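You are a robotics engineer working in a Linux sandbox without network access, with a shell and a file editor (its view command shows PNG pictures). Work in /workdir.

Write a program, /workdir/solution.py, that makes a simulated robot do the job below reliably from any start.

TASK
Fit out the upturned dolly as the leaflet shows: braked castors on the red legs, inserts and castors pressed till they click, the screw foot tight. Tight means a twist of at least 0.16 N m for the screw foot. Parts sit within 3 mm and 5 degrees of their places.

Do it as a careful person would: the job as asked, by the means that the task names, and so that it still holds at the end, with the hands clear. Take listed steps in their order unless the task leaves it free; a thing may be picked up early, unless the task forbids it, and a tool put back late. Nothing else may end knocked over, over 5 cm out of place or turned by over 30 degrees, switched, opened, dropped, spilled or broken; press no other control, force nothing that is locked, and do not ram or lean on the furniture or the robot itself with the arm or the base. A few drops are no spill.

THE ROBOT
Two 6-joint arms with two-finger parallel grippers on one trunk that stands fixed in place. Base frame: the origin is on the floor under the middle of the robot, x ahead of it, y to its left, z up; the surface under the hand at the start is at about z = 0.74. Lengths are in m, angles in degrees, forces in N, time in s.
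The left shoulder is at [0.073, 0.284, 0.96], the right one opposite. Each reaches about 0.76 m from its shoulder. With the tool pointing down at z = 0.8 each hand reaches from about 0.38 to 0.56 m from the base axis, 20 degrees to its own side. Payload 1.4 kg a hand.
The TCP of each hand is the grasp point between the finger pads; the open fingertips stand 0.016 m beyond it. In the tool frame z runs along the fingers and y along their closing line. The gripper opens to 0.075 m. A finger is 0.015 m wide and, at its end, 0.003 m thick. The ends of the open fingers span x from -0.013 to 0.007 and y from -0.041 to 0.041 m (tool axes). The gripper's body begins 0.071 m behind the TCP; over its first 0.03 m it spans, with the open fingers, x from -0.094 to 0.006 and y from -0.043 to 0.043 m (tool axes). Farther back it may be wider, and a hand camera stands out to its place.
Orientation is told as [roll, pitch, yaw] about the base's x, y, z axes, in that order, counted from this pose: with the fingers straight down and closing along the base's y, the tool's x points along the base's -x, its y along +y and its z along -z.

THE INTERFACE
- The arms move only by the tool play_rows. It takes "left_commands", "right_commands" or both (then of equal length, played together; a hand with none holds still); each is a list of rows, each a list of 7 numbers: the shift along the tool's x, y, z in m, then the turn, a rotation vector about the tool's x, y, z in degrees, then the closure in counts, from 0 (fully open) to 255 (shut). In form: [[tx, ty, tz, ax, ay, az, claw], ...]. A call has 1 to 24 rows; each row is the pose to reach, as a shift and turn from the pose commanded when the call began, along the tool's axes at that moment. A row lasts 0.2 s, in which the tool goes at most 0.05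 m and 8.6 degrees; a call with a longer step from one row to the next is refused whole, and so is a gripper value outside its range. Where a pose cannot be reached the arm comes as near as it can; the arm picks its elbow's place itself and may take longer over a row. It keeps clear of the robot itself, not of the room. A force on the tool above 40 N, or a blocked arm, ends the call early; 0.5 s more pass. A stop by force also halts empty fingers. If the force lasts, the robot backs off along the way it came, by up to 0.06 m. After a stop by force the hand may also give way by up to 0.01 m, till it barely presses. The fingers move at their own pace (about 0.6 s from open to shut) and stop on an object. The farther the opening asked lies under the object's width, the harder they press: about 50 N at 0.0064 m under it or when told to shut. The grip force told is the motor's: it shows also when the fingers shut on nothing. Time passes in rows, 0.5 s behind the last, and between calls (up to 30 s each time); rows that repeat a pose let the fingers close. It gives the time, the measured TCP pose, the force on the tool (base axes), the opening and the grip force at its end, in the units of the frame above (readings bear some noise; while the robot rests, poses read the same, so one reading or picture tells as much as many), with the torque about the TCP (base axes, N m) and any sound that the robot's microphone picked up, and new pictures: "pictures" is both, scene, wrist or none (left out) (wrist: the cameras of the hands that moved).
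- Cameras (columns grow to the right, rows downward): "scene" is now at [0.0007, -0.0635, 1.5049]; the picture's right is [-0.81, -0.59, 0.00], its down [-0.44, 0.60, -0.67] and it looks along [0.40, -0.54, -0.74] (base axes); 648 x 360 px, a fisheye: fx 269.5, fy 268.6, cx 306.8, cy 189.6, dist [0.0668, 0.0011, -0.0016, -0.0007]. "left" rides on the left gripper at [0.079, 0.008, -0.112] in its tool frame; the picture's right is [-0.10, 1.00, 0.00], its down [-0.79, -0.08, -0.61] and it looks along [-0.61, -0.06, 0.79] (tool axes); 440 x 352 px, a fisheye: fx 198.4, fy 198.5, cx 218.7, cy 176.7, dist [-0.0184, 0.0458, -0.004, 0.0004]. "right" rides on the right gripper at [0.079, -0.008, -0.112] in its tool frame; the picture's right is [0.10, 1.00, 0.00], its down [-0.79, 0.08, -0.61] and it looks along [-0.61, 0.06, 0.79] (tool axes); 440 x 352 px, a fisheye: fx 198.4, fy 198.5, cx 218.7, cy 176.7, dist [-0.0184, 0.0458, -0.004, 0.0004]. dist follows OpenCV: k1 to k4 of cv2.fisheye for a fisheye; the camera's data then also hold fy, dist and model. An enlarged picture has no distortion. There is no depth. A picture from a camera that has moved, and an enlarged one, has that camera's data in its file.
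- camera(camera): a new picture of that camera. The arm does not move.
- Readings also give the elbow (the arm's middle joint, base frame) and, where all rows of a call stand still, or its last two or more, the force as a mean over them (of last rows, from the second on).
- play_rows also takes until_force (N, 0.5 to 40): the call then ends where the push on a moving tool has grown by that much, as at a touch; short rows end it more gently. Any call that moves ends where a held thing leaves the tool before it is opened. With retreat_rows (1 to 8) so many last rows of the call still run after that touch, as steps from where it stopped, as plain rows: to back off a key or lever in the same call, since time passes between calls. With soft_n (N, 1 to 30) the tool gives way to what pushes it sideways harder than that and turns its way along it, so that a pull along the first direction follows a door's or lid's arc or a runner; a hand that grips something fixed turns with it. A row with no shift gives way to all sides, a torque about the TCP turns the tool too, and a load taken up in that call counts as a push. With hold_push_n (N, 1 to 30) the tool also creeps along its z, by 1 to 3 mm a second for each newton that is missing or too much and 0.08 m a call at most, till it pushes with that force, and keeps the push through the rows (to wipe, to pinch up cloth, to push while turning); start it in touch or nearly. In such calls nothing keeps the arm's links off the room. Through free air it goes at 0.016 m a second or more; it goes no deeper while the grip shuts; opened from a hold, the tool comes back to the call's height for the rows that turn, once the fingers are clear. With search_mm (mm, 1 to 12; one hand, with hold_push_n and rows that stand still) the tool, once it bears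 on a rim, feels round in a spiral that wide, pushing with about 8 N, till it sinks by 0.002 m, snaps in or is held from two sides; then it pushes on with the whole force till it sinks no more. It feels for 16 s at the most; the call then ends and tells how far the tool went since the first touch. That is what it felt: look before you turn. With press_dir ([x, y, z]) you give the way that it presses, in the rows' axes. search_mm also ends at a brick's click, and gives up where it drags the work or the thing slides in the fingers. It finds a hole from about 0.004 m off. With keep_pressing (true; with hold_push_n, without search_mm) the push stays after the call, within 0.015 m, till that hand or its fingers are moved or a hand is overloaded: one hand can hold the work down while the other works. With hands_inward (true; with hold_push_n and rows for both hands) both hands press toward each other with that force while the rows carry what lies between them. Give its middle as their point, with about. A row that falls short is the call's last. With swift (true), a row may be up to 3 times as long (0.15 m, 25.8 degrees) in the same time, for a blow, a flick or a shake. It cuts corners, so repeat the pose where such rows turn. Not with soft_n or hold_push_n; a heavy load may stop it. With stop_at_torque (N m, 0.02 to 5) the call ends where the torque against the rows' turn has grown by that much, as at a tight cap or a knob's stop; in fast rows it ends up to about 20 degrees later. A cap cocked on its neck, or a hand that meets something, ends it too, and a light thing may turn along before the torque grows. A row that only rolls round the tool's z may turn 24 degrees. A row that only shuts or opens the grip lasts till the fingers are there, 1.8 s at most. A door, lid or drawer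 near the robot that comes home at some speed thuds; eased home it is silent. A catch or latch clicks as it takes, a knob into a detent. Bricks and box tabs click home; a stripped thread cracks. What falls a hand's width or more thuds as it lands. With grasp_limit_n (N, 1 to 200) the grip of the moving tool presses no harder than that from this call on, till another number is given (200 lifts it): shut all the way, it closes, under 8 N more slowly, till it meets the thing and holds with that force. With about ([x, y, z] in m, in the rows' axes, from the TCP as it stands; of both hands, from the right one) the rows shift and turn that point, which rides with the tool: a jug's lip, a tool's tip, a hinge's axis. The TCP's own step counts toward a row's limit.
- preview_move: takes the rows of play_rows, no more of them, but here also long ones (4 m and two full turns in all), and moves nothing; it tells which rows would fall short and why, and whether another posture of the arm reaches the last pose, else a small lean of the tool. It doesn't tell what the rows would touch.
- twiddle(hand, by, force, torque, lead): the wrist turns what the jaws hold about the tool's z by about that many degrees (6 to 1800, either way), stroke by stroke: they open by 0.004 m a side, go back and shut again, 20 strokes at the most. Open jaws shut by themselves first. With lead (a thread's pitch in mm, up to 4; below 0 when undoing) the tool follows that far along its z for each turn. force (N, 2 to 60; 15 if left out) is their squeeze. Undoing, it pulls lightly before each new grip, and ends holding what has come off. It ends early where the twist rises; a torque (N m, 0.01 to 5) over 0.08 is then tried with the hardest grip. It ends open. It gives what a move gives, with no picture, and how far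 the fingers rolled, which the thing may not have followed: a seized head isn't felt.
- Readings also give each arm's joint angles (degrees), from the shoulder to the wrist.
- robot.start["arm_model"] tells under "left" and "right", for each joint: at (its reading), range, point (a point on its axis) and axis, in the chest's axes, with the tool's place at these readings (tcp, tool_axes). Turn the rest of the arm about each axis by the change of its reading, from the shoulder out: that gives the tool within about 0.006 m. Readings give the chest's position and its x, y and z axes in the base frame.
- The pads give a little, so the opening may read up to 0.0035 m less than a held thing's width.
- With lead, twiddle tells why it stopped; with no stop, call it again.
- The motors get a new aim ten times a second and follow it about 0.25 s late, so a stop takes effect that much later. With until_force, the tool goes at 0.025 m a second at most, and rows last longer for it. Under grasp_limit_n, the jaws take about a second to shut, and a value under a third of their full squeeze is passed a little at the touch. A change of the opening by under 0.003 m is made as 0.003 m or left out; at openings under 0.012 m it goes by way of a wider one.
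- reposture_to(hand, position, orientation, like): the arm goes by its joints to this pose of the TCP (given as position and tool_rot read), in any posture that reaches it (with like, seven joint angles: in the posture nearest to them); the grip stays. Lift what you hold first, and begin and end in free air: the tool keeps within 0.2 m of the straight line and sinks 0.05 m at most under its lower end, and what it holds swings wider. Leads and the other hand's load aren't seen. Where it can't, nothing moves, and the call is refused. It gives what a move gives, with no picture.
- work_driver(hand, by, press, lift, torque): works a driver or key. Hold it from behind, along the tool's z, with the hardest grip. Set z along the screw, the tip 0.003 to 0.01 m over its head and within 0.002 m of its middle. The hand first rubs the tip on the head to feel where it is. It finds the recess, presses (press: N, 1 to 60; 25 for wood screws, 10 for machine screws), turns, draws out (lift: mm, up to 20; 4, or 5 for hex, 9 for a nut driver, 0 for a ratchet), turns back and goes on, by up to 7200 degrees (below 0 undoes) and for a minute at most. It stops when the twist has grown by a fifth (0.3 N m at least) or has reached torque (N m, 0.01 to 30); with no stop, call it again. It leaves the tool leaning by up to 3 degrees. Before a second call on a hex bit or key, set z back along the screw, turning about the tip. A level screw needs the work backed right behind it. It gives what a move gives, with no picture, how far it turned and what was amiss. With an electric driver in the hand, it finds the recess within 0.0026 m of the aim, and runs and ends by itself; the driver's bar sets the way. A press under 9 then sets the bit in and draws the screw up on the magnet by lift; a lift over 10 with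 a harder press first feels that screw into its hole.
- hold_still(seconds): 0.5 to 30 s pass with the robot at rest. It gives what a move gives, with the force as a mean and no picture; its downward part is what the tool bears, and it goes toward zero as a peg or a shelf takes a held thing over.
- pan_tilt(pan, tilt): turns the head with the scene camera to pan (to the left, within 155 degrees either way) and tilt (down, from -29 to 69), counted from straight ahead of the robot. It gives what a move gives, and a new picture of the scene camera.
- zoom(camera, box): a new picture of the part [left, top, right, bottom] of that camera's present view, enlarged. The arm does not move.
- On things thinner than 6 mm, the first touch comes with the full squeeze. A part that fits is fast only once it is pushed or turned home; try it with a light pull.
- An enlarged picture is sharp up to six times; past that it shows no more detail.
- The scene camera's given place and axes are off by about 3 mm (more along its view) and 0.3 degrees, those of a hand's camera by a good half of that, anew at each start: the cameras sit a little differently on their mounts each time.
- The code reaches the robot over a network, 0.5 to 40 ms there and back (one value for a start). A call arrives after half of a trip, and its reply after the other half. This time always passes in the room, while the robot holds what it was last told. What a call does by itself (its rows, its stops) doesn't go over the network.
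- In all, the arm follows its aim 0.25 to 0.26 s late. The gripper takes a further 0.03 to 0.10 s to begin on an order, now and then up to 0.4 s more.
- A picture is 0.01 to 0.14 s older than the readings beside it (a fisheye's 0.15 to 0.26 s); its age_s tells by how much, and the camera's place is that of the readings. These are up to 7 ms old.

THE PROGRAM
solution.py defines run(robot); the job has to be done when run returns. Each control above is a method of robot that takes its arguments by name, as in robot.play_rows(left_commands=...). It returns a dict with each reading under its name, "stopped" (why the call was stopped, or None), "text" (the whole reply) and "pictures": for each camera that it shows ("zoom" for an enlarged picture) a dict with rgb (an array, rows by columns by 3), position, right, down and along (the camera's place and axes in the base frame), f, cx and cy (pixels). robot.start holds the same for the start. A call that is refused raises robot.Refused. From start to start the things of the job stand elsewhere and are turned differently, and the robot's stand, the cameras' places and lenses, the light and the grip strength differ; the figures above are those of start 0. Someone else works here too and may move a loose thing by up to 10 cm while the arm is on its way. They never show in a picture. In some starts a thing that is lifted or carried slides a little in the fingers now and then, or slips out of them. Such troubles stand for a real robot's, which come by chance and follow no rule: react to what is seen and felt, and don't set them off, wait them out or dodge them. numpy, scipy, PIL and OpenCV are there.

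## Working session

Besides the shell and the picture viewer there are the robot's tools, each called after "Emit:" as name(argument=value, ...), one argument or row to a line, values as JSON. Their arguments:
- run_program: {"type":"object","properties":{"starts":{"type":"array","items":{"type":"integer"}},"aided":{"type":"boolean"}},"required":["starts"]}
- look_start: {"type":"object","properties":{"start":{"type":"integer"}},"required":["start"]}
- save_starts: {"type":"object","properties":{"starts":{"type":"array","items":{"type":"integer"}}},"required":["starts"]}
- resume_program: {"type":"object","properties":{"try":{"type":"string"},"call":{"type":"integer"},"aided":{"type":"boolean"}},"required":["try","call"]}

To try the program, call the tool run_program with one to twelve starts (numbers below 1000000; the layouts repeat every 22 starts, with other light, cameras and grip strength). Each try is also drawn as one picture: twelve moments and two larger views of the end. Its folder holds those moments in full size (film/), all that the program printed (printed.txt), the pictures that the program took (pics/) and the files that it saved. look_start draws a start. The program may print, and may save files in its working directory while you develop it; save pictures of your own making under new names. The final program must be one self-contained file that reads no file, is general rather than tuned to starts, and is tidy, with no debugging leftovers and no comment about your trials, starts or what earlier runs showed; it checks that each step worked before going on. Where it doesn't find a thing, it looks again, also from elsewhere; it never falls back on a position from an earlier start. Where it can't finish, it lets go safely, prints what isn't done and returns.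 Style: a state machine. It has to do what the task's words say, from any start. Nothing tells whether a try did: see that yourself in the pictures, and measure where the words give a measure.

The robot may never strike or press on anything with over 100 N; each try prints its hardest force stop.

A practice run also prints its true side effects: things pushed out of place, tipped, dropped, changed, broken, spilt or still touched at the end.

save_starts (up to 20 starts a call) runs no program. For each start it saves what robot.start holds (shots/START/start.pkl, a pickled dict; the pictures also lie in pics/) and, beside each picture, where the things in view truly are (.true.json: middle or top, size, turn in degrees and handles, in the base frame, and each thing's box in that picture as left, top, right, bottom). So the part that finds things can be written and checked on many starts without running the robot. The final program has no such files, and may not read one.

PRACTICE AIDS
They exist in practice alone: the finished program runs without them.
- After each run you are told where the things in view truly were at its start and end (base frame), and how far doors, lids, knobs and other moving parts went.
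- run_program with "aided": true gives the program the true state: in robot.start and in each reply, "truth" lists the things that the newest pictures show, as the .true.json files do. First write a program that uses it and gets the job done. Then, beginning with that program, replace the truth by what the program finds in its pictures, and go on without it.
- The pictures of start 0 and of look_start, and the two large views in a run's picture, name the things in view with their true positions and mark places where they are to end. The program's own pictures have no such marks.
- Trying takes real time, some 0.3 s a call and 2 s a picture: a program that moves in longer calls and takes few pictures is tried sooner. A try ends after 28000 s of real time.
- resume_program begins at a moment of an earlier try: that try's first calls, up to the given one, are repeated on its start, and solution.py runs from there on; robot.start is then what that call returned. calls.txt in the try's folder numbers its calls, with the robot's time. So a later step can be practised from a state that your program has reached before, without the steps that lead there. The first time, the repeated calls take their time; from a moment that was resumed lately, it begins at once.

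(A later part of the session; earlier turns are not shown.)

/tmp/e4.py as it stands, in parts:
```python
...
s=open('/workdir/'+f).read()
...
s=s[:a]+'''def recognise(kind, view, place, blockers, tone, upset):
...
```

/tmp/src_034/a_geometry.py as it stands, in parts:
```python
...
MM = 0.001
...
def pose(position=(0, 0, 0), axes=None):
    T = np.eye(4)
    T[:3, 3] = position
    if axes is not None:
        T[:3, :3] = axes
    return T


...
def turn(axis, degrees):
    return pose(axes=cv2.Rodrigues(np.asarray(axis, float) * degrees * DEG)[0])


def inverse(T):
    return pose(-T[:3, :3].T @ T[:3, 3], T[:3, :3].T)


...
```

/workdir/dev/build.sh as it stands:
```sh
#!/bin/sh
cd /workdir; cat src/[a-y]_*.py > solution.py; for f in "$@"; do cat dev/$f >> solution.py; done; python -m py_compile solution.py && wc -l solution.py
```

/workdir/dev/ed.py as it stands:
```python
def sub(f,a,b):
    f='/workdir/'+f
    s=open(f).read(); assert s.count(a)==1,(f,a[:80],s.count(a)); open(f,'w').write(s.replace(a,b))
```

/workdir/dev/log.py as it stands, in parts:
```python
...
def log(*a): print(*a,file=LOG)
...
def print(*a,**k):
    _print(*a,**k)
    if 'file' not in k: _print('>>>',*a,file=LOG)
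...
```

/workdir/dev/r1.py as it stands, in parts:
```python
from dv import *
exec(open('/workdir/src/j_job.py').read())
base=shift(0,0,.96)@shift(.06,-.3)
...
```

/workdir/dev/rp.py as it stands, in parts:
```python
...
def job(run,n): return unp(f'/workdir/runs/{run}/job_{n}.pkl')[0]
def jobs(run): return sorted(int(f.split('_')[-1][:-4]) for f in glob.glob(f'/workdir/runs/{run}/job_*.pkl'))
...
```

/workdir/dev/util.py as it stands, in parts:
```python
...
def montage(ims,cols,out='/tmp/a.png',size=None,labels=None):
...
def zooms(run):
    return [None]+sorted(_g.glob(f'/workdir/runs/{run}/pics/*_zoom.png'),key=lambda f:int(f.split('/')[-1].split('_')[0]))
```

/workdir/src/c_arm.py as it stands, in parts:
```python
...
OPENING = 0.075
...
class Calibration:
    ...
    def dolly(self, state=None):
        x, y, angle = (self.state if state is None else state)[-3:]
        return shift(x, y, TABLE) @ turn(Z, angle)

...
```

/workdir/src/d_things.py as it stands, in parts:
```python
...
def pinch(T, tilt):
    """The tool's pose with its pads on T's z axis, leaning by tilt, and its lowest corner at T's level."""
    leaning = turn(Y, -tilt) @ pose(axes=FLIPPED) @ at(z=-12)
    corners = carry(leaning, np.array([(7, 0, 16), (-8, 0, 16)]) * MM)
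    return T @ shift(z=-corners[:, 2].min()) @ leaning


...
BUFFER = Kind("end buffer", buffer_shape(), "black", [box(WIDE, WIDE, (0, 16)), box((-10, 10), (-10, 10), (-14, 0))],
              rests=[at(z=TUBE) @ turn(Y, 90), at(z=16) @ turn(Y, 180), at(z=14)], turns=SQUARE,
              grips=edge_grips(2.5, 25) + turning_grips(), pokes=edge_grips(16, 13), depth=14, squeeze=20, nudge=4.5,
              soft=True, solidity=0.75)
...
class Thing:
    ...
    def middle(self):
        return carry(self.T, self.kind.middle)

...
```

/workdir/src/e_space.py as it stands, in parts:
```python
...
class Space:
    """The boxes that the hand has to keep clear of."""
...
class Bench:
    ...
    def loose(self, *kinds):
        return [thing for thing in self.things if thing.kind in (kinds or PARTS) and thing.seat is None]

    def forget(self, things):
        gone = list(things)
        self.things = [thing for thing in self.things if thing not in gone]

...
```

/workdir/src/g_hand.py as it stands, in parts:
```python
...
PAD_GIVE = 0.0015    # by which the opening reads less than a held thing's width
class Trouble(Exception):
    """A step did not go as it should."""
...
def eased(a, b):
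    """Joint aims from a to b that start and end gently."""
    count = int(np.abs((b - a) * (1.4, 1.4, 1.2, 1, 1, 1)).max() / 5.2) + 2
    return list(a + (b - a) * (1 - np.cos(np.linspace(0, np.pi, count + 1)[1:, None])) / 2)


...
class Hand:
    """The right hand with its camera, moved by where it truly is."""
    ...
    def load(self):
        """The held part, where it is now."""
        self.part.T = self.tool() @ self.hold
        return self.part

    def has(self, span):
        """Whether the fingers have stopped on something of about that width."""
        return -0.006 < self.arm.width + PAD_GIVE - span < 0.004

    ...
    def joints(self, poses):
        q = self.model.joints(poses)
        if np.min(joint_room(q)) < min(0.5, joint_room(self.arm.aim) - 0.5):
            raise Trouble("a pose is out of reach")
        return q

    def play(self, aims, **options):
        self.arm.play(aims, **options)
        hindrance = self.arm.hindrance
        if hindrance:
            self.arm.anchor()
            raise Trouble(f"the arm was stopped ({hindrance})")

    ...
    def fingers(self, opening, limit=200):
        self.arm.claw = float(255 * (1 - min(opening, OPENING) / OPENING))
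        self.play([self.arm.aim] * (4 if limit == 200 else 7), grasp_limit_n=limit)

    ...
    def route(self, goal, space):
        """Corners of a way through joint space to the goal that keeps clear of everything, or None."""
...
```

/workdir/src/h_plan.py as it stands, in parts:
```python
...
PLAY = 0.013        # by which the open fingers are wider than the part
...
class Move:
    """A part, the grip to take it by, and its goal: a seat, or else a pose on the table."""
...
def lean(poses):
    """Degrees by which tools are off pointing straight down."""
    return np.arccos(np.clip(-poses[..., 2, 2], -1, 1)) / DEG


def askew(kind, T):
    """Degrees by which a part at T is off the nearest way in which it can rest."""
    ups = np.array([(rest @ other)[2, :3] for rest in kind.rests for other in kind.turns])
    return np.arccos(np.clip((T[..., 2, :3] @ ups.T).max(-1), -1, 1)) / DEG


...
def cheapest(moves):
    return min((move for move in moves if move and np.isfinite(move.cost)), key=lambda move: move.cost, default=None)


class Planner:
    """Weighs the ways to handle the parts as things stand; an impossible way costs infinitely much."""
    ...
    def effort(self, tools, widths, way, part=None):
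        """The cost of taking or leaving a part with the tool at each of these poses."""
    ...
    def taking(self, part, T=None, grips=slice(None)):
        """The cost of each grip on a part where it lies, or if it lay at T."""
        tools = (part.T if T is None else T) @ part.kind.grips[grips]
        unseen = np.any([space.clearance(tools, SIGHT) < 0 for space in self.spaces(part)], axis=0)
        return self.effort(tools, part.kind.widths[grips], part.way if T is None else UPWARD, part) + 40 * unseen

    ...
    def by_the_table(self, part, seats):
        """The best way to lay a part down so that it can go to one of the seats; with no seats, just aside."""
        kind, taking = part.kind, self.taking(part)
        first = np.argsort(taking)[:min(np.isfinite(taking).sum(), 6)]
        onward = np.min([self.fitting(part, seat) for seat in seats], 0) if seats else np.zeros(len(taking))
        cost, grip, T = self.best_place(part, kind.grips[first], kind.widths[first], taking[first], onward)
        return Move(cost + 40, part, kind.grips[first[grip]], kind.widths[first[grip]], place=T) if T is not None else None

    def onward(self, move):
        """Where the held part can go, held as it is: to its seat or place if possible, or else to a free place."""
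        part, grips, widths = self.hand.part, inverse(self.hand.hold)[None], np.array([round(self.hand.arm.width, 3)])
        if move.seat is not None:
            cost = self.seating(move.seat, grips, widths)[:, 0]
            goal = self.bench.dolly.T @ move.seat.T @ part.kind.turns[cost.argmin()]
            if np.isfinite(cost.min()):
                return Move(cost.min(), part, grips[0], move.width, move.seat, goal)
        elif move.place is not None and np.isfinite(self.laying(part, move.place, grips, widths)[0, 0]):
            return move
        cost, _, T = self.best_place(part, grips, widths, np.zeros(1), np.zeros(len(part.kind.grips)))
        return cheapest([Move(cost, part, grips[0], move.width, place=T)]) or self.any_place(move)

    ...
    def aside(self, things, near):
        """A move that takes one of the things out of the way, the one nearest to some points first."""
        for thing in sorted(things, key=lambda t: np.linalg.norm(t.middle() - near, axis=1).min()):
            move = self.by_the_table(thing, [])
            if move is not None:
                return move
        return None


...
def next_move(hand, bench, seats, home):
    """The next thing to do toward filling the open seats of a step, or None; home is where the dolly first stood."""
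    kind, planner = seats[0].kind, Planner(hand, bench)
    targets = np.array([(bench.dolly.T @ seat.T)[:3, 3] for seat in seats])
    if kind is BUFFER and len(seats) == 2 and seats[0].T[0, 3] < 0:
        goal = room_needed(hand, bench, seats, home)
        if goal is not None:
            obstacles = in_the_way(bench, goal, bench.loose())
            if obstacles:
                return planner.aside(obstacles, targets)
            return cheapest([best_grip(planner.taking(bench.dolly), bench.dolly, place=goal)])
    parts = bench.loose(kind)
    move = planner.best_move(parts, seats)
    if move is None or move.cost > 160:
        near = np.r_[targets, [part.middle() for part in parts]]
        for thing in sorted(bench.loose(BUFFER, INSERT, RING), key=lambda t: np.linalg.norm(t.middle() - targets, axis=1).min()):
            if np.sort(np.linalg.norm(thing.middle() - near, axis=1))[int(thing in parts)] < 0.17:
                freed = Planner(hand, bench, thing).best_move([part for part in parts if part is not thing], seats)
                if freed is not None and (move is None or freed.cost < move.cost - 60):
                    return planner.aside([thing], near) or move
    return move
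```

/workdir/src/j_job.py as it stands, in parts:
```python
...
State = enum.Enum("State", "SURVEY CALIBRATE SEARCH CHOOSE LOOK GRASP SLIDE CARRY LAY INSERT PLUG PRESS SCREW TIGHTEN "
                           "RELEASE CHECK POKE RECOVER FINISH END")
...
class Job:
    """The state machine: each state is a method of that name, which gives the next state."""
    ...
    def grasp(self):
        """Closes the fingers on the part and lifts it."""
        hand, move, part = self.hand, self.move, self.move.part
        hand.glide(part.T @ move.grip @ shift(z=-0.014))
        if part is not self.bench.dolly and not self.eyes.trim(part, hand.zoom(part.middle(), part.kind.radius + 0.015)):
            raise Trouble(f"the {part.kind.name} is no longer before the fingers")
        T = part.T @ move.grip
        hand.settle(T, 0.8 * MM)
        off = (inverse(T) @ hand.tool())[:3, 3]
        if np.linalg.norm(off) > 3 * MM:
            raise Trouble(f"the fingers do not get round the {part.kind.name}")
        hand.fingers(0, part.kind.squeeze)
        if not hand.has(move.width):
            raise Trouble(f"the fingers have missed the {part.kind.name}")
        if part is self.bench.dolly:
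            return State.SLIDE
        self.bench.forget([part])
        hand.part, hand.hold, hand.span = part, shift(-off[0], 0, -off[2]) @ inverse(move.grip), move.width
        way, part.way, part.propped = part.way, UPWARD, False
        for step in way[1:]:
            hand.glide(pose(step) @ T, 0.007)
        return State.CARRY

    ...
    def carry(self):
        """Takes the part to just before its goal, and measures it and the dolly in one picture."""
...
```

```bash
cd /workdir; cat src/f_find.py
```

```text
# ---------------------------------------------------------------- finding things

CELL = 0.003
GROUND = np.stack(np.meshgrid(np.arange(0.12, 0.85, CELL), np.arange(-0.95, 0.25, CELL), TABLE), -1)[:, :, 0]

# Tests on the logarithms of red, green and blue, taken against the table's.
COLOURS = {"blue": lambda r, g, b: b - r > 0.75,
           "yellow": lambda r, g, b: (g - b > 0.55) & (g > -0.5),
           "black": lambda r, g, b: (r < -0.75) & (g < -0.55) & (b - r < 0.75),
           "white": lambda r, g, b: (b > 0.3) & (g > 0.1),
           "grey": lambda r, g, b: (b - r > 0.28) & (b - r < 0.75) & (g > -0.7) & (g < 0.2),
           "wood": lambda r, g, b: (r - b > 0.12) & (g < -0.15) & (r - g < 0.5)}


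def hidden(view, points, blockers, depth=1.2):
    """Which points have a blocker before them, or behind them within so many times their distance."""
    eye = view.camera[:3, 3]
    return np.any([solid.first_hit(eye, points - eye) < depth for solid in blockers] + [np.zeros(len(points))], axis=0)


def table_tone(view, blockers):
    """The logarithms of the table's colour in a view, or None if too little of it shows."""
    bare = GROUND[::3, ::3].reshape(-1, 3)
    bare = bare[view.shows(view.pixels(bare)) & (np.abs(bare[:, :2] - (0.4, -0.38)) < (0.2, 0.45)).all(1)]
    bare = bare[~hidden(view, bare, blockers)]
    return np.median(np.log(view.sample(view.pixels(bare)[None], 1.0)[0] + 6), axis=0) if len(bare) > 30 else None


def coloured(kind, view, pixels, tone):
    return COLOURS[kind.colour](*np.moveaxis(np.log(view.sample(pixels, 1.0) + 6) - tone, -1, 0)) & view.shows(pixels)


def convincing(kind, fit, view, tone):
    """Whether a fit has found most of a part's whole outline, with the part's colour inside it."""
    _, pixels, normals, _ = kind.shape.outline(fit.T, view, [])
    filled = coloured(kind, view, (pixels - 3 * normals)[None], tone).mean()
    return fit.found > max(0.66 * len(pixels), 75) and filled >= kind.solidity


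def colour_spots(kind, view, height, blockers, tone, depth):
    """Places at that height where a patch of the kind's colour and size lies in plain sight, the likeliest first."""
    points = GROUND + Z * (height - TABLE)
    mask = coloured(kind, view, view.pixels(points), tone)
    mask[mask] = ~hidden(view, points[mask], blockers, depth)
    size = 0.45 * kind.radius / CELL
    inner, outer = (cv2.GaussianBlur(mask.astype(np.float32), (0, 0), size * k, borderType=cv2.BORDER_CONSTANT)
                    for k in (1, 2))
    worth = inner - outer
    peaks = (worth == maximum_filter(worth, int(3 * size))) & (worth > 0.04)
    return points[peaks][np.argsort(-worth[peaks])]


def lying_belief(T, across, height, tilt, spin):
    """Information on the pose T of a thing that lies on the table, in the thing's own axes."""
    axes = np.kron(np.eye(2), T[:3, :3])
    return axes.T @ belief((across, across, height), (tilt, tilt, spin)) @ axes


def poses_about(kind, rest, place):
    """The ways a thing of that kind can lie in one of its rests with its middle over a place."""
    period, middle = 360 // len(kind.turns) if abs(rest[2, 2]) > 0.99 else 360, carry(rest, kind.middle)
    return [shift(place[0], place[1], TABLE) @ turn(Z, yaw) @ shift(-middle[0], -middle[1]) @ rest
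            for yaw in range(0, period, 15 if kind.radius < 0.1 else 6)]


def propped_poses(kind, view, place):
    """Poses of a part that leans on something or lies on top of it, with its middle in line with a place."""
    poses = []
    for tilt, above in ((0, 0.027), (15, 0.02), (25, 0), (48, 0)):
        for yaw, spin in itertools.product(range(0, 360, 30) if tilt else (0,), range(0, 90 if kind is RING else 360, 30)):
            T = turn(Z, yaw) @ turn(Y, tilt) @ turn(Z, spin) @ kind.rests[0]
            middle = carry(T, kind.middle)
            height = TABLE + above + middle[2] - carry(T, kind.points)[:, 2].min()
            poses.append(pose(view.at_height(view.pixels(place), height) - middle) @ T)
    return poses


def spun(thing):
    """A thing's pose, turned about the upright through its middle in all the ways that look different."""
    period = 360 // len(thing.kind.turns) if abs(thing.T[2, 2]) > 0.9 else 360
    return [pose(thing.middle()) @ turn(Z, yaw) @ pose(-thing.middle()) @ thing.T for yaw in range(0, period, 15)]


def levelled(view, T, height):
    """The pose moved along the line of sight to a known height."""
    return pose(view.at_height(view.pixels(T[:3, 3]), height), T[:3, :3])


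def nearest_turn(kind, T, like):
    return min(T @ kind.turns, key=lambda other: apart(other, like)[1])


def locate(kind, guesses, view, blockers, reach, propped=False):
    """The best fit of a thing within reach mm of one of the guessed poses; None if nothing like it is there."""
    slack = kind.radius / MM * (7 if kind.radius < 0.1 else 3) * DEG
    slid = []
    for T in guesses:
        score, swung = slide_to_match(kind.shape, T, view, blockers, reach, slack / 2)
        before, after = carry(T, kind.middle), carry(swung, kind.middle)
        slid.append((score, pose(view.at_height(view.pixels(after), before[2]) - before) @ T))
    slid.sort(key=lambda entry: -entry[0])
    reaches = [r for r in (16, 10, 6, 4) if r < 2 * slack] + [3, 2, 1.2, 0.8]
    height, tilt = (12, 10) if propped else (0.8 * slack, 0.1 * slack)
    fits = [fit_shape(kind.shape, T, [view], lying_belief(T, reach, height, tilt, 15), reaches, blockers)
            for score, T in slid[:12 if propped else 4] if score > max(0.25, 0.8 * slid[0][0])]
    return max((fit for fit in fits if fit.good(0.33)), key=Fit.worth, default=None)


def recognise(kind, view, place, blockers, tone, upset):
    """The thing of that kind at a spot of its colour, or None; one that is upset may lie in any way."""
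    reach, finds = min(0.55 * kind.radius / MM, 70), []
    for rest in [*kind.rests, None] if upset else kind.rests[:1]:
        guesses = propped_poses(kind, view, place) if rest is None else poses_about(kind, rest, place)
        fit = locate(kind, guesses, view, blockers, reach, rest is None)
        if fit and fit.good(kind.likeness) and (kind not in PARTS or convincing(kind, fit, view, tone)):
            thing = Thing(kind, fit.T if rest is None else levelled(view, fit.T, TABLE + rest[2, 3]))
            thing.propped = rest is None
            finds.append((fit.share - 0.08 * thing.propped, thing))
    return max(finds, key=lambda find: find[0])[1] if finds else None


def search(kind, view, blockers, count, upset=False):
    """Up to count things of a kind that lie on the table and are not among the blockers."""
    found, tone = [], table_tone(view, blockers)
    if tone is None:
        return found
    height = TABLE + carry(kind.rests[0], kind.middle)[2]
    for place in colour_spots(kind, view, height, blockers, tone, 0.8 if upset else 1.2)[:count + 5]:
        others = [solid for thing in found for solid in thing.solids()]
        if len(found) < count and not hidden(view, place[None], others)[0]:
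            thing = recognise(kind, view, place, list(blockers) + others, tone, upset)
            found += [thing] if thing else []
    return found


def search_rack(rack, view, blockers):
    """The castors and the foot that stand in the rack's holes."""
    found = []
    for y in RACK_SLOTS:
        slot = rack.T @ at(0, y, RACK_TOP)
        if any(solid.distance(carry(slot, Z * 0.02)) < 0.01 for solid in blockers):
            continue
        fits = [(locate(kind, [slot @ turn(Z, yaw) for yaw in yaws], view, blockers, 8), kind)
                for kind, yaws in ((PLAIN, range(0, 360, 15)), (FOOT, (0, 15, 30)))]
        fits = [(fit.share, fit.T, kind) for fit, kind in fits if fit and fit.good(kind.likeness)]
        if fits:
            _, T, kind = max(fits, key=lambda entry: entry[0])
            kind = castor_sort(T, view, blockers) if kind is PLAIN else kind
            if kind is not None:
                found.append(Thing(kind, levelled(view, T, slot[2, 3] + (2 * MM if kind is FOOT else 0))))
    return found


def castor_sort(T, view, blockers):
    """Braked or plain, by the red pedal; None if the pedal's place does not show."""
    points = carry(T, np.array(list(itertools.product((28, 32, 36, 40, 44), (-9, -6, -3, 0, 3, 6, 9), (16,)))) * MM)
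    points = points[~hidden(view, points, list(blockers) + Thing(PLAIN, T).solids(), 1.0)]
    if len(points) < 4:
        return None
    red, green, _ = np.log(view.sample(view.pixels(points)[None], 0.6)[0] + 6).T
    return BRAKED if np.mean(red - green > 0.6) > 0.25 else PLAIN
```

```bash
cd /workdir/dev; cat > u6.py <<'E'
from rp import *
for run in ('038_start2','038_start3','038_start9','038_start18'):
    J=job(run,jobs(run)[-1]); J.hand.trunk=Space([J.bench.trunk],False)
    D=J.bench.dolly.T
    for p in J.bench.loose(BUFFER):
        L=inverse(D)@p.T; P=Planner(J.hand,J.bench); c=P.taking(p)
        print(run,'mid',(carry(L,BUFFER.middle)*1e3).round(),'axis',L[:3,2].round(2),'x',L[:3,0].round(2),'propped',p.propped,'finite',np.isfinite(c).sum(),c.min())
E
python u6.py; rm -f /tmp/a.png; python - <<'E'
from util import *
ims=[(255*(np.array(Image.open(zooms(r)[n]).convert('RGB'))/255.)**.7).astype(np.uint8) for r,n in (('038_start2',50),('038_start3',51),('038_start9',61),('038_start18',29))]
montage(ims,2,size=560)
E
```

```text
038_start2 mid [ 42. -41.  15.] axis [-0. -0. -1.] x [ 0.08 -1.    0.  ] propped False finite 0 inf
038_start3 mid [46.  6. 13.] axis [ 0.76 -0.65  0.  ] x [ 0.  0. -1.] propped False finite 0 inf
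038_start9 mid [31. 57. 30.] axis [-0.08 -0.99 -0.08] x [ 0.14  0.07 -0.99] propped True finite 0 inf
038_start18 mid [352.  98.  13.] axis [ 0.87 -0.49  0.  ] x [ 0.  0. -1.] propped False finite 3 55.38485620103644
038_start18 mid [185.  73.  12.] axis [ 0.99  0.11 -0.  ] x [-0.  0. -1.] propped False finite 0 inf
038_start18 mid [220. -10.  13.] axis [-0.97  0.26  0.  ] x [ 0.  0. -1.] propped False finite 9 17.044163976685603
```

View /tmp/a.png

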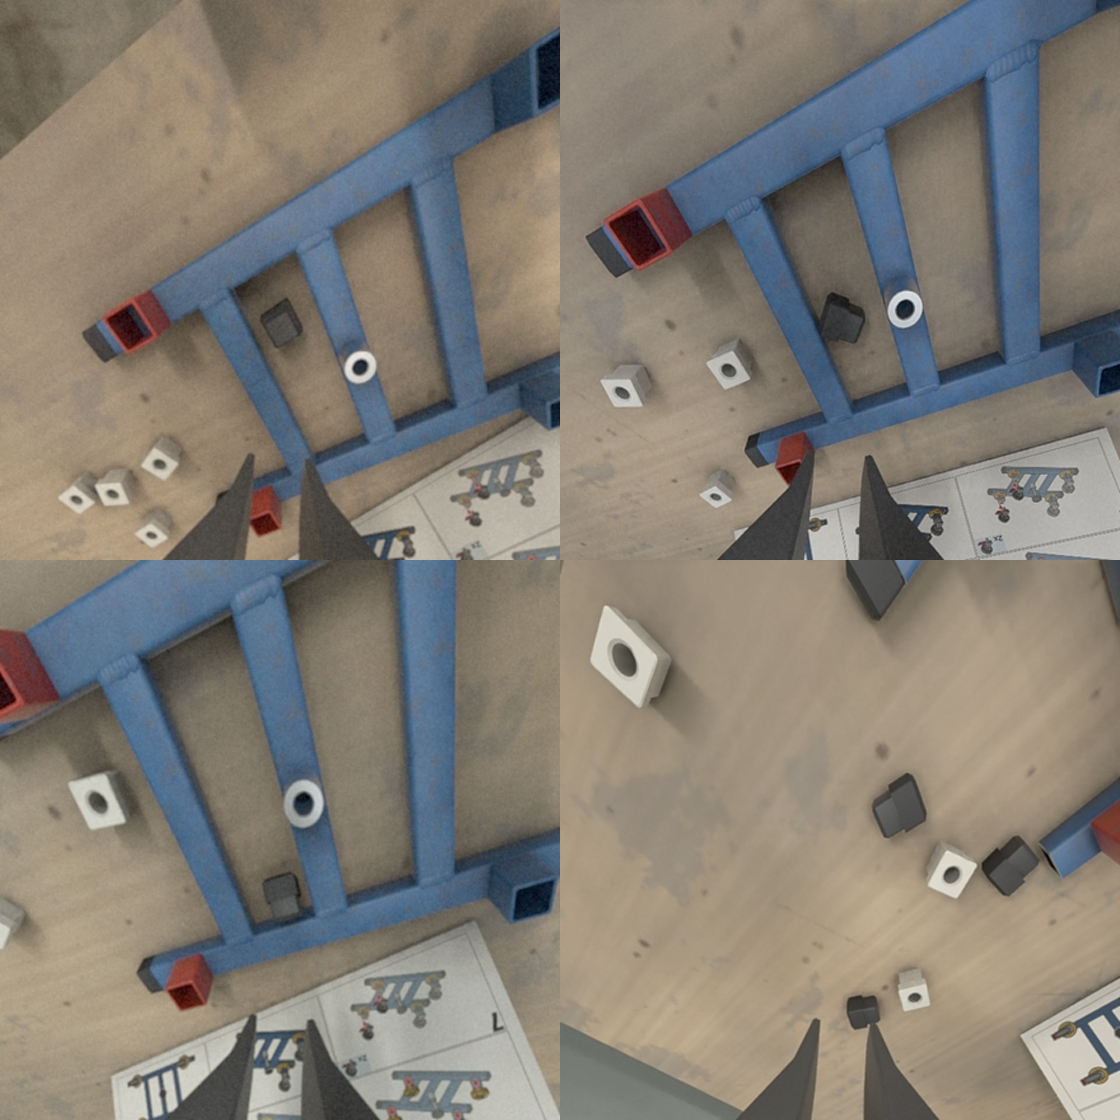

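```bash
cd /workdir/dev; python - <<'E'
from ed import sub
sub('src/h_plan.py','''    def onward(self, move):''','''    def fishing(self, part):
        """A way to lift a part by its top, however it lies; it may turn as the fingers close, and has no goal yet."""
        points = carry(part.T, part.kind.points)
        top = pose(np.r_[part.middle()[:2], points[:, 2].max() - 0.012])
        tools = np.array([pinch(top @ turn(Z, yaw), tilt) for yaw in range(0, 360, 15) for tilt in (0, 15, 30, 45)])
        widths = np.minimum(np.ptp(points @ tools[:, :3, 1].T, axis=0).round(3) - 0.006, OPENING - PLAY)
        cost = self.effort(tools, widths, part.way, part) + 4 * widths / MM
        return cheapest([Move(cost.min(), part, inverse(part.T) @ tools[cost.argmin()], widths[cost.argmin()])])

    def onward(self, move):''')
sub('src/h_plan.py','''            move = self.by_the_table(thing, [])
''','''            move = self.by_the_table(thing, []) or self.fishing(thing)
''')
sub('src/h_plan.py','''                    return planner.aside([thing], near) or move
    return move
''','''                    clearing = planner.aside([thing], near)
                    if clearing is not None:
                        return clearing
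    return move or cheapest(planner.fishing(part) for part in parts if part.kind.rests)
''')
sub('src/j_job.py','''        hand.fingers(0, part.kind.squeeze)
        if not hand.has(move.width):
''','''        hand.fingers(0, part.kind.squeeze)
        if move.seat is None and move.place is None and self.arm.width > 0.013:
            move.width = self.arm.width + PAD_GIVE
        if not hand.has(move.width):
''')
E
cat > u6.py <<'E'
from rp import *
for run in ('038_start2','038_start3','038_start9','038_start18'):
    J=job(run,jobs(run)[-1]); J.hand.trunk=Space([J.bench.trunk],False)
    D=J.bench.dolly.T
    seats=next([s for s in st if not s.done] for st in J.bench.steps if not all(s.done for s in st))
    t=time.time(); m=next_move(J.hand,J.bench,seats,J.home)
    print(run,m and (m.part.kind.name,(carry(inverse(D),m.part.middle())*1e3).round(),round(m.cost),round(lean(m.part.T@m.grip)),m.width,m.seat,m.place is not None),round(time.time()-t))
    if m:
        J.hand.part,J.hand.hold=m.part,inverse(m.grip); J.bench.forget([m.part]); J.arm.width=.024; t=time.time()
        o=Planner(J.hand,J.bench).onward(m); print('   onward',o and (round(o.cost),o.place[:3,3].round(3),round(askew(m.part.kind,o.place))),round(time.time()-t))
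E
python u6.py
```

```text
038_start2 ('end buffer', array([ 42., -41.,  15.]), 85, 0, np.float64(0.020999999999999998), None, False) 1
   onward (0, array([ 0.22 , -0.66 ,  0.758]), 0) 3
038_start3 ('end buffer', array([46.,  6., 13.]), 124, 0, np.float64(0.031), None, False) 1
   onward (0, array([ 0.244, -0.685,  0.752]), 0) 2
038_start9 ('end buffer', array([31., 57., 30.]), 92, 0, np.float64(0.023), None, False) 1
   onward (9, array([ 0.344, -0.61 ,  0.752]), 0) 2
038_start18 ('end buffer', array([185.,  73.,  12.]), 104, 0, np.float64(0.026000000000000002), None, False) 3
   onward (0, array([ 0.27 , -0.661,  0.752]), 0) 1
```

```bash
cd /workdir/dev; cat > x_drop.py <<'E'

# dev: one kind of part only; drop each once on its way
_dropped={}
_travel=Hand.travel
def _dtravel(s,goal,space):
    j=s.job
    if s.part is not None and j.move.seat is not None and j.move.seat not in _dropped and s.state is State.CARRY:
        _dropped[j.move.seat]=1
        corners=s.route(s.joints(goal),space); aims=[q for a,b in zip(corners,corners[1:]) for q in eased(a,b)]
        k=int(len(aims)*np.random.default_rng(len(_dropped)+int(s.arm.reply['time'])).uniform(.2,.95))+1
        s.play(aims[:k]); s.fingers(s.arm.width+.012); s.fingers(0.008)
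        print('DROP',s.part.kind.name,s.load().middle())
        raise Trouble('dropped')
    return _travel(s,goal,space)
Hand.travel=_dtravel
_init=Job.__init__
def _dinit(s,robot):
    _init(s,robot)
    for seat in s.bench.seats(): seat.done=seat.kind is not ONLY
Job.__init__=_dinit
E
echo "ONLY=RING" > x_k.py; ./build.sh log.py x_drop.py x_k.py
```

```text
2394 solution.py
```

Emit:
run_program(
  starts=[4,5,6,7],
)

```text
start 4: the program crashed; ended at 1155 s after 331 calls; force stops 0; side effects: none; picture: runs/039_start4/film.png
truly, at the start (base frame, m): end buffer middle [0.25, -0.715, 0.752], turned -95.0 degrees; bumper ring middle [0.229, 0.023, 0.748], turned -85.0 degrees; end buffer middle [0.408, -0.789, 0.752], turned 74.0 degrees; bumper ring middle [0.32, 0.013, 0.748], turned -113.0 degrees; end buffer middle [0.345, -0.767, 0.752], turned -113.0 degrees; bumper ring middle [0.411, -0.032, 0.748], turned -95.0 degrees; end buffer middle [0.475, -0.659, 0.752], turned 88.0 degrees; bumper ring middle [0.552, -0.055, 0.748], turned -118.0 degrees; leg insert middle [0.223, -0.653, 0.756], turned -119.0 degrees; plain castor middle [0.229, -0.182, 0.792], turned -87.0 degrees; leg insert middle [0.232, -0.535, 0.756], turned -117.0 degrees; plain castor middle [0.415, -0.172, 0.792], turned -87.0 degrees; leg insert middle [0.333, -0.59, 0.756], turned -76.0 degrees; braked castor middle [0.291, -0.182, 0.792], turned -87.0 degrees; leg insert middle [0.5, -0.59, 0.756], turned -116.0 degrees; braked castor middle [0.477, -0.172, 0.792], turned -87.0 degrees
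truly, at the end (base frame, m): end buffer middle [0.25, -0.715, 0.752], turned -95.0 degrees; bumper ring middle [0.229, 0.023, 0.748], turned -85.0 degrees; end buffer middle [0.408, -0.789, 0.752], turned 74.0 degrees; bumper ring middle [0.492, -0.235, 0.761], turned 84.0 degrees; end buffer middle [0.345, -0.767, 0.752], turned -113.0 degrees; bumper ring middle [0.394, -0.182, 0.797], turned 107.0 degrees; end buffer middle [0.475, -0.659, 0.752], turned 88.0 degrees; bumper ring middle [0.28, -0.513, 0.773], turned 90.0 degrees; leg insert middle [0.223, -0.653, 0.756], turned -119.0 degrees; plain castor middle [0.229, -0.182, 0.792], turned -87.0 degrees; leg insert middle [0.232, -0.535, 0.756], turned -117.0 degrees; plain castor middle [0.415, -0.172, 0.792], turned -86.0 degrees; leg insert middle [0.333, -0.59, 0.756], turned -76.0 degrees; braked castor middle [0.291, -0.182, 0.792], turned -87.0 degrees; leg insert middle [0.5, -0.59, 0.756], turned -116.0 degrees; braked castor middle [0.477, -0.171, 0.792], turned -88.0 degrees
DROP bumper ring [ 0.37 -0.22  0.89]
carry: dropped
DROP bumper ring [ 0.49 -0.23  0.94]
carry: dropped
DROP bumper ring [ 0.34 -0.49  0.89]
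carry: dropped
Traceback (most recent call last):
  File "solution.py", line 2372, in run
    J.run()
    ~~~~~^^
  File "solution.py", line 1833, in run
    state = self.step(state)
  File "solution.py", line 2335, in _logged
    log('%s t=%.0f call=%d'%(state.name,s.arm.reply['time'],s.robot.n), '%s -> %s cost %.0f lean %.0f'%(m.part.kind.name+str(m.part.middle()[:2].round(2)),m.seat.where if m.seat else m.place[:2,3].round(2),m.cost,np.arccos(min(1,-(m.part.T@m.grip)[2,2]))/DEG) if state is State.LOOK else 'twist %.2f'%s.arm.twist if state in(State.RELEASE,State.SCREW,State.TIGHTEN) else '')
                                                                                                                                                                                       ~~~~~~~^^^^^^
TypeError: 'NoneType' object is not subscriptable

start 5: the program crashed; ended at 459 s after 178 calls; force stops 0; side effects: none; picture: runs/039_start5/film.png
truly, at the start (base frame, m): end buffer middle [0.256, -0.72, 0.752], turned -103.0 degrees; bumper ring middle [0.24, -0.007, 0.748], turned -119.0 degrees; end buffer middle [0.314, -0.75, 0.752], turned 94.0 degrees; bumper ring middle [0.343, -0.022, 0.748], turned -95.0 degrees; end buffer middle [0.361, -0.702, 0.752], turned -104.0 degrees; bumper ring middle [0.428, -0.052, 0.748], turned -88.0 degrees; end buffer middle [0.423, -0.715, 0.752], turned 70.0 degrees; bumper ring middle [0.581, -0.067, 0.748], turned -73.0 degrees; leg insert middle [0.246, -0.63, 0.756], turned -71.0 degrees; plain castor middle [0.241, -0.152, 0.792], turned -93.0 degrees; leg insert middle [0.334, -0.608, 0.756], turned -79.0 degrees; plain castor middle [0.427, -0.161, 0.792], turned -93.0 degrees; leg insert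 middle [0.436, -0.604, 0.756], turned -107.0 degrees; braked castor middle [0.303, -0.158, 0.792], turned -93.0 degrees; leg insert middle [0.54, -0.569, 0.756], turned -54.0 degrees; braked castor middle [0.488, -0.167, 0.792], turned -93.0 degrees
truly, at the end (base frame, m): end buffer middle [0.256, -0.72, 0.752], turned -103.0 degrees; bumper ring middle [0.459, -0.268, 0.773], turned 0.0 degrees; end buffer middle [0.314, -0.75, 0.752], turned 94.0 degrees; bumper ring middle [0.406, -0.228, 0.748], turned -73.0 degrees; end buffer middle [0.361, -0.702, 0.752], turned -104.0 degrees; bumper ring middle [0.28, -0.268, 0.773], turned 90.0 degrees; end buffer middle [0.423, -0.715, 0.752], turned 70.0 degrees; bumper ring middle [0.28, -0.512, 0.773], turned -180.0 degrees; leg insert middle [0.246, -0.63, 0.756], turned -71.0 degrees; plain castor middle [0.241, -0.152, 0.792], turned -93.0 degrees; leg insert middle [0.334, -0.608, 0.756], turned -79.0 degrees; plain castor middle [0.427, -0.161, 0.792], turned -93.0 degrees; leg insert middle [0.436, -0.604, 0.756], turned -107.0 degrees; braked castor middle [0.303, -0.158, 0.792], turned -93.0 degrees; leg insert middle [0.54, -0.569, 0.756], turned -54.0 degrees; braked castor middle [0.488, -0.167, 0.792], turned -93.0 degrees
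DROP bumper ring [ 0.38 -0.19  0.9 ]
carry: dropped
DROP bumper ring [ 0.38 -0.04  0.87]
carry: dropped
DROP bumper ring [ 0.41 -0.03  0.86]
carry: dropped
Traceback (most recent call last):
  File "solution.py", line 2372, in run
    J.run()
    ~~~~~^^
  File "solution.py", line 1833, in run
    state = self.step(state)
  File "solution.py", line 2335, in _logged
    log('%s t=%.0f call=%d'%(state.name,s.arm.reply['time'],s.robot.n), '%s -> %s cost %.0f lean %.0f'%(m.part.kind.name+str(m.part.middle()[:2].round(2)),m.seat.where if m.seat else m.place[:2,3].round(2),m.cost,np.arccos(min(1,-(m.part.T@m.grip)[2,2]))/DEG) if state is State.LOOK else 'twist %.2f'%s.arm.twist if state in(State.RELEASE,State.SCREW,State.TIGHTEN) else '')
                                                                                                                                                                                       ~~~~~~~^^^^^^
TypeError: 'NoneType' object is not subscriptable

start 6: the program crashed; ended at 547 s after 196 calls; force stops 0; side effects: none; picture: runs/039_start6/film.png
truly, at the start (base frame, m): end buffer middle [0.256, -0.77, 0.752], turned -109.0 degrees; bumper ring middle [0.226, 0.01, 0.748], turned -99.0 degrees; end buffer middle [0.308, -0.774, 0.752], turned 74.0 degrees; bumper ring middle [0.323, 0.032, 0.748], turned -65.0 degrees; end buffer middle [0.369, -0.721, 0.752], turned -105.0 degrees; bumper ring middle [0.418, 0.027, 0.748], turned -63.0 degrees; end buffer middle [0.423, -0.727, 0.752], turned 50.0 degrees; bumper ring middle [0.61, -0.057, 0.748], turned -107.0 degrees; leg insert middle [0.221, -0.522, 0.756], turned -125.0 degrees; plain castor middle [0.23, -0.168, 0.792], turned -80.0 degrees; leg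 insert middle [0.324, -0.583, 0.756], turned -99.0 degrees; plain castor middle [0.413, -0.136, 0.792], turned -80.0 degrees; leg insert middle [0.441, -0.607, 0.756], turned -115.0 degrees; braked castor middle [0.292, -0.16, 0.792], turned -80.0 degrees; leg insert middle [0.499, -0.616, 0.756], turned -81.0 degrees; braked castor middle [0.475, -0.129, 0.792], turned -80.0 degrees
truly, at the end (base frame, m): end buffer middle [0.256, -0.77, 0.752], turned -109.0 degrees; bumper ring middle [0.459, -0.269, 0.773], turned 0.0 degrees; end buffer middle [0.308, -0.774, 0.752], turned 74.0 degrees; bumper ring middle [0.279, -0.269, 0.773], turned 180.0 degrees; end buffer middle [0.369, -0.721, 0.752], turned -105.0 degrees; bumper ring middle [0.335, -0.266, 0.748], turned 51.0 degrees; end buffer middle [0.423, -0.727, 0.752], turned 50.0 degrees; bumper ring middle [0.51, -0.281, 0.766], turned 68.0 degrees; leg insert middle [0.221, -0.522, 0.756], turned -125.0 degrees; plain castor middle [0.23, -0.168, 0.792], turned -80.0 degrees; leg insert middle [0.324, -0.583, 0.756], turned -99.0 degrees; plain castor middle [0.413, -0.136, 0.792], turned -80.0 degrees; leg insert middle [0.441, -0.607, 0.756], turned -115.0 degrees; braked castor middle [0.292, -0.16, 0.792], turned -80.0 degrees; leg insert middle [0.499, -0.616, 0.756], turned -81.0 degrees; braked castor middle [0.475, -0.129, 0.792], turned -80.0 degrees
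DROP bumper ring [ 0.39 -0.21  0.88]
carry: dropped
DROP bumper ring [ 0.48 -0.25  0.89]
carry: dropped
DROP bumper ring [ 0.47 -0.2   0.87]
carry: dropped
Traceback (most recent call last):
  File "solution.py", line 2372, in run
    J.run()
    ~~~~~^^
  File "solution.py", line 1833, in run
    state = self.step(state)
  File "solution.py", line 2335, in _logged
    log('%s t=%.0f call=%d'%(state.name,s.arm.reply['time'],s.robot.n), '%s -> %s cost %.0f lean %.0f'%(m.part.kind.name+str(m.part.middle()[:2].round(2)),m.seat.where if m.seat else m.place[:2,3].round(2),m.cost,np.arccos(min(1,-(m.part.T@m.grip)[2,2]))/DEG) if state is State.LOOK else 'twist %.2f'%s.arm.twist if state in(State.RELEASE,State.SCREW,State.TIGHTEN) else '')
                                                                                                                                                                                       ~~~~~~~^^^^^^
TypeError: 'NoneType' object is not subscriptable

start 7: the program ran to its end; ended at 1065 s after 460 calls; force stops 0; side effects: none; picture: runs/039_start7/film.png
truly, at the start (base frame, m): end buffer middle [0.218, -0.724, 0.752], turned -90.0 degrees; bumper ring middle [0.233, -0.031, 0.748], turned -104.0 degrees; end buffer middle [0.301, -0.732, 0.752], turned 82.0 degrees; bumper ring middle [0.314, 0.003, 0.748], turned -99.0 degrees; end buffer middle [0.48, -0.686, 0.752], turned -124.0 degrees; bumper ring middle [0.402, 0.018, 0.748], turned -85.0 degrees; end buffer middle [0.419, -0.704, 0.752], turned 51.0 degrees; bumper ring middle [0.531, 0.026, 0.748], turned -63.0 degrees; leg insert middle [0.368, -0.597, 0.756], turned -103.0 degrees; plain castor middle [0.34, -0.125, 0.792], turned -88.0 degrees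; leg insert middle [0.266, -0.683, 0.756], turned -86.0 degrees; plain castor middle [0.526, -0.118, 0.792], turned -88.0 degrees; leg insert middle [0.274, -0.602, 0.756], turned -72.0 degrees; braked castor middle [0.402, -0.125, 0.792], turned -88.0 degrees; leg insert middle [0.531, -0.667, 0.756], turned -80.0 degrees; braked castor middle [0.588, -0.119, 0.792], turned -88.0 degrees
truly, at the end (base frame, m): end buffer middle [0.218, -0.724, 0.752], turned -90.0 degrees; bumper ring middle [0.46, -0.268, 0.773], turned 91.0 degrees; end buffer middle [0.301, -0.732, 0.752], turned 82.0 degrees; bumper ring middle [0.217, -0.638, 0.748], turned -91.0 degrees; end buffer middle [0.48, -0.686, 0.752], turned -124.0 degrees; bumper ring middle [0.28, -0.268, 0.773], turned 179.0 degrees; end buffer middle [0.419, -0.704, 0.752], turned 51.0 degrees; bumper ring middle [0.28, -0.512, 0.773], turned 89.0 degrees; leg insert middle [0.368, -0.597, 0.756], turned -103.0 degrees; plain castor middle [0.34, -0.125, 0.792], turned -88.0 degrees; leg insert middle [0.266, -0.683, 0.756], turned -86.0 degrees; plain castor middle [0.526, -0.118, 0.792], turned -88.0 degrees; leg insert middle [0.265, -0.611, 0.752], turned -57.0 degrees; braked castor middle [0.402, -0.125, 0.792], turned -88.0 degrees; leg insert middle [0.544, -0.687, 0.756], turned -45.0 degrees; braked castor middle [0.588, -0.119, 0.792], turned -88.0 degrees
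DROP bumper ring [ 0.32 -0.07  0.86]
carry: dropped
DROP bumper ring [ 0.47 -0.19  0.88]
carry: dropped
DROP bumper ring [ 0.32 -0.54  0.86]
carry: dropped
DROP bumper ring [ 0.47 -0.52  0.84]
carry: dropped
grasp: the fingers do not get round the bumper ring
grasp: the fingers do not get round the bumper ring
grasp: the fingers do not get round the bumper ring
grasp: the fingers do not get round the bumper ring
grasp: the fingers do not get round the bumper ring
Not done: bumper ring at the red corner 2
```

```bash
cd /workdir/dev; python - <<'E'
from ed import sub
sub('dev/log.py',"m.seat.where if m.seat else m.place[:2,3].round(2),","m.seat.where if m.seat else 'FISH' if m.place is None else m.place[:2,3].round(2),")
E
cd ../runs; n=$(grep -n "DROP" 039_start7/log.txt | tail -1 | cut -d: -f1); tail -n +$n 039_start7/log.txt | cut -c1-150 | head -50; grep -v "^      \|^SEARCH" 039_start4/log.txt | tail -n +22 | cut -c1-130 | head -120
```

```text
>>> DROP bumper ring [ 0.47 -0.52  0.84]
>>> carry: dropped
RECOVER t=843 call=336 
SEARCH t=847 call=339 
   reloc #110 leg insert [ 0.53 -0.66] 118/0.67 x4 [ 13.  -21.   -1.   39.3]
   parts #110 missing [0, 0, 0, 0, 1, 0]
SEARCH t=851 call=341 
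   parts #111 missing [0, 0, 0, 0, 1, 0]
SEARCH t=857 call=343 
   reloc #112 leg insert [ 0.53 -0.66] 59/0.43 x4 [-7.6 -5.  -0.3 37. ]
   parts #112 missing [0, 0, 0, 0, 1, 0]
SEARCH t=860 call=345 
   reloc #113 leg insert [ 0.53 -0.66] 89/0.51 x4 [  8.  -21.9   0.5  11.1]
   reloc #113 end buffer [ 0.48 -0.68] 77/0.56 x4 [ -0.5  -0.7  -0.2 116.9]
   reloc #113 end buffer [ 0.42 -0.7 ] 69/0.50 x4 [-2.8  0.3 -0.9 68.5]
   parts #113 missing [0, 0, 0, 0, 1, 0]
SEARCH t=864 call=347 
   reloc #114 leg insert [ 0.53 -0.66] 65/0.44 x4 [-1.5 -7.5 -0.1 43.4]
   parts #114 missing [0, 0, 0, 0, 1, 0]
SEARCH t=869 call=349 
   reloc #115 end buffer [ 0.48 -0.68] 76/0.58 x4 [ -5.1  -1.2   0.2 104.2]
   parts #115 missing [0, 0, 0, 0, 1, 0]
SEARCH t=874 call=351 
   parts #116 missing [0, 0, 0, 0, 1, 0]
SEARCH t=880 call=353 
   parts #117 missing [0, 0, 0, 0, 1, 0]
SEARCH t=885 call=355 
   parts #118 missing [0, 0, 0, 0, 1, 0]
SEARCH t=890 call=357 
   parts #119 missing [0, 0, 0, 0, 1, 0]
SEARCH t=894 call=359 
CHOOSE t=894 call=359 
LOOK t=894 call=359 bumper ring[ 0.53 -0.63] -> [ 0.22 -0.63] cost 124 lean 40
   reloc #120 bumper ring [ 0.53 -0.63] 182/0.95 x4 [-1.  -3.8  0.4  0.4]
GRASP t=909 call=363 
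   trim #121 153/0.82 x1 True [ 0.34  0.17 -0.39]
   settle [-0.09  0.72 -0.39]
CARRY t=926 call=372 
   load #122 151/0.86 x2  [ 0.23 -0.12 -0.65] [-0.27 -0.28 -0.4 ] w 51.9
LAY t=934 call=375 
CHOOSE t=942 call=380 
LOOK t=942 call=380 bumper ring[ 0.22 -0.63] -> red corner 2 cost 0 lean 0
   reloc #123 bumper ring [ 0.22 -0.63] 261/0.97 x4 [-0.4  0.5  0.9  0.5]
GRASP t=946 call=382 
   trim #124 257/0.97 x1 True [-0.17 -0.7  -0.09]
   settle [ -0.58   2.22 -20.5 ]
>>> grasp: the fingers do not get round the bumper ring
RECOVER t=960 call=391 
CHOOSE t=966 call=395 
LOOK t=966 call=395 bumper ring[ 0.22 -0.63] -> red corner 2 cost 0 lean 0
CARRY t=144 call=40 
>>> DROP bumper ring [ 0.37 -0.22  0.89]
>>> carry: dropped
RECOVER t=155 call=44 
   parts #16 missing [0, 0, 0, 1, 0, 0]
   reloc #17 braked castor [ 0.29 -0.18] 173/0.49 x4 [-0.1 -0.3  1.5  1.1]
   parts #17 missing [0, 0, 0, 1, 0, 0]
   parts #18 missing [0, 0, 0, 1, 0, 0]
   parts #19 missing [0, 0, 0, 1, 0, 0]
   parts #20 missing [0, 0, 0, 1, 0, 0]
   parts #21 missing [0, 0, 0, 1, 0, 0]
   parts #22 missing [0, 0, 0, 1, 0, 0]
   parts #23 missing [0, 0, 0, 1, 0, 0]
   reloc #24 end buffer [ 0.48 -0.66] 70/0.53 x4 [-0.4  0.5 -1.1 69.1]
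   parts #24 missing [0, 0, 0, 1, 0, 0]
   parts #25 missing [0, 0, 0, 1, 0, 0]
SURVEY t=260 call=68 
   parts #28 missing [0, 0, 0, 1, 0, 0]
   parts #28 missing [0, 0, 0, 1, 0, 0]
   parts #29 missing [0, 0, 0, 1, 0, 0]
   parts #30 missing [0, 0, 0, 1, 0, 0]
   parts #31 missing [0, 0, 0, 1, 0, 0]
   reloc #32 leg insert [ 0.5  -0.58] 120/0.68 x4 [ 1.4 -2.3 -2.5  0.2]
   parts #32 missing [0, 0, 0, 1, 0, 0]
   parts #33 missing [0, 0, 0, 1, 0, 0]
   parts #34 missing [0, 0, 0, 1, 0, 0]
   reloc #35 braked castor [ 0.29 -0.18] 172/0.51 x4 [-0.  -0.1  2.5  1.2]
   parts #35 missing [0, 0, 0, 1, 0, 0]
   parts #36 missing [0, 0, 0, 1, 0, 0]
   parts #37 missing [0, 0, 0, 1, 0, 0]
SURVEY t=350 call=93 
   parts #40 missing [0, 0, 0, 1, 0, 0]
   parts #40 missing [0, 0, 0, 1, 0, 0]
   parts #41 missing [0, 0, 0, 1, 0, 0]
   parts #42 missing [0, 0, 0, 1, 0, 0]
   parts #43 missing [0, 0, 0, 1, 0, 0]
   parts #44 missing [0, 0, 0, 1, 0, 0]
   parts #45 missing [0, 0, 0, 1, 0, 0]
   parts #46 missing [0, 0, 0, 1, 0, 0]
   parts #47 missing [0, 0, 0, 1, 0, 0]
   reloc #48 end buffer [ 0.48 -0.66] 69/0.52 x4 [-0.9  0.2 -0.9 68.5]
   parts #48 missing [0, 0, 0, 1, 0, 0]
   parts #49 missing [0, 0, 0, 1, 0, 0]
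SURVEY t=466 call=118 
   parts #52 missing [0, 0, 0, 1, 0, 0]
   parts #52 missing [0, 0, 0, 1, 0, 0]
   parts #53 missing [0, 0, 0, 1, 0, 0]
   parts #54 missing [0, 0, 0, 1, 0, 0]
   reloc #55 end buffer [ 0.48 -0.65] 69/0.52 x4 [-2.2 -1.9 -1.  69.2]
   parts #55 missing [0, 0, 0, 1, 0, 0]
   parts #56 missing [0, 0, 0, 1, 0, 0]
   parts #57 missing [0, 0, 0, 1, 0, 0]
   parts #58 missing [0, 0, 0, 1, 0, 0]
   reloc #59 braked castor [ 0.29 -0.18] 173/0.53 x4 [-0.8  1.1  2.1  0.9]
   parts #59 missing [0, 0, 0, 1, 0, 0]
   parts #60 missing [0, 0, 0, 1, 0, 0]
   parts #61 missing [0, 0, 0, 1, 0, 0]
SURVEY t=554 call=143 
   parts #64 missing [0, 0, 0, 1, 0, 0]
   parts #64 missing [0, 0, 0, 1, 0, 0]
   parts #65 missing [0, 0, 0, 1, 0, 0]
   reloc #66 braked castor [ 0.29 -0.18] 168/0.56 x4 [0.  0.1 1.5 0.5]
   parts #66 missing [0, 0, 0, 1, 0, 0]
   parts #67 missing [0, 0, 0, 1, 0, 0]
   parts #68 missing [0, 0, 0, 1, 0, 0]
   parts #69 missing [0, 0, 0, 1, 0, 0]
   parts #70 missing [0, 0, 0, 1, 0, 0]
   parts #71 missing [0, 0, 0, 1, 0, 0]
   reloc #72 end buffer [ 0.48 -0.66] 68/0.51 x4 [-1.8  0.5 -0.6 69.3]
   parts #72 missing [0, 0, 0, 1, 0, 0]
   parts #73 missing [0, 0, 0, 1, 0, 0]
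SURVEY t=670 call=168 
   parts #76 missing [0, 0, 0, 1, 0, 0]
   parts #76 missing [0, 0, 0, 1, 0, 0]
   parts #77 missing [0, 0, 0, 1, 0, 0]
   parts #78 missing [0, 0, 0, 1, 0, 0]
   parts #79 missing [0, 0, 0, 1, 0, 0]
   parts #80 missing [0, 0, 0, 1, 0, 0]
   parts #81 missing [0, 0, 0, 1, 0, 0]
   parts #82 missing [0, 0, 0, 1, 0, 0]
   reloc #83 braked castor [ 0.29 -0.18] 168/0.51 x4 [-0.8  1.1  3.7  1.3]
   parts #83 missing [0, 0, 0, 1, 0, 0]
   parts #84 missing [0, 0, 0, 1, 0, 0]
   parts #85 missing [0, 0, 0, 1, 0, 0]
CHOOSE t=762 call=193 
LOOK t=762 call=193 bumper ring[0.32 0.02] -> blue corner 2 cost 0 lean 0
   reloc #86 bumper ring [0.32 0.02] 269/0.94 x4 [ 0.4 -1.4  1.9  0.6]
GRASP t=784 call=196 
   trim #87 279/0.98 x1 True [ 0.19  0.07 -0.38]
   settle [0.02 0.29 0.22]
CARRY t=793 call=201 
   ! 204 play_rows ['heard: thud']
>>> DROP bumper ring [ 0.49 -0.23  0.94]
>>> carry: dropped
RECOVER t=804 call=205 
   reloc #88 plain castor [ 0.41 -0.17] 98/0.42 x4 [ 1.7  1.3 -0.3  2.2]
   parts #88 missing [0, 0, 0, 1, 0, 0]
   parts #89 missing [0, 0, 0, 1, 0, 0]
   reloc #90 braked castor [ 0.29 -0.18] 175/0.53 x4 [-0.3  1.4  1.   1.1]
   parts #90 missing [0, 0, 0, 1, 0, 0]
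   parts #91 missing [0, 0, 0, 1, 0, 0]
   parts #92 missing [0, 0, 0, 1, 0, 0]
   parts #93 missing [0, 0, 0, 1, 0, 0]
   parts #94 missing [0, 0, 0, 1, 0, 0]
   parts #95 missing [0, 0, 0, 1, 0, 0]
   parts #96 missing [0, 0, 0, 1, 0, 0]
   parts #97 missing [0, 0, 0, 1, 0, 0]
CHOOSE t=902 call=230 
LOOK t=902 call=230 bumper ring[ 0.55 -0.05] -> [ 0.37 -0.06] cost 100 lean 30
   reloc #98 bumper ring [ 0.55 -0.05] 212/0.89 x4 [-0.4  0.   2.   0.3]
GRASP t=930 call=234 
   trim #99 198/0.88 x1 True [-1.16 -1.61  0.38]
   settle [-0.44 -0.41 -0.35]
CARRY t=939 call=239 
   load #100 150/0.82 x2  [-1.46  0.11 -1.54] [ 0.23 -0.14 -0.07] w 52.1
LAY t=942 call=241 
CHOOSE t=950 call=246 
LOOK t=950 call=246 bumper ring[ 0.37 -0.06] -> red corner 1 cost 0 lean 0
   reloc #101 bumper ring [ 0.37 -0.06] 268/0.94 x4 [-1.2  0.6  1.3  0.4]
GRASP t=960 call=249 
```

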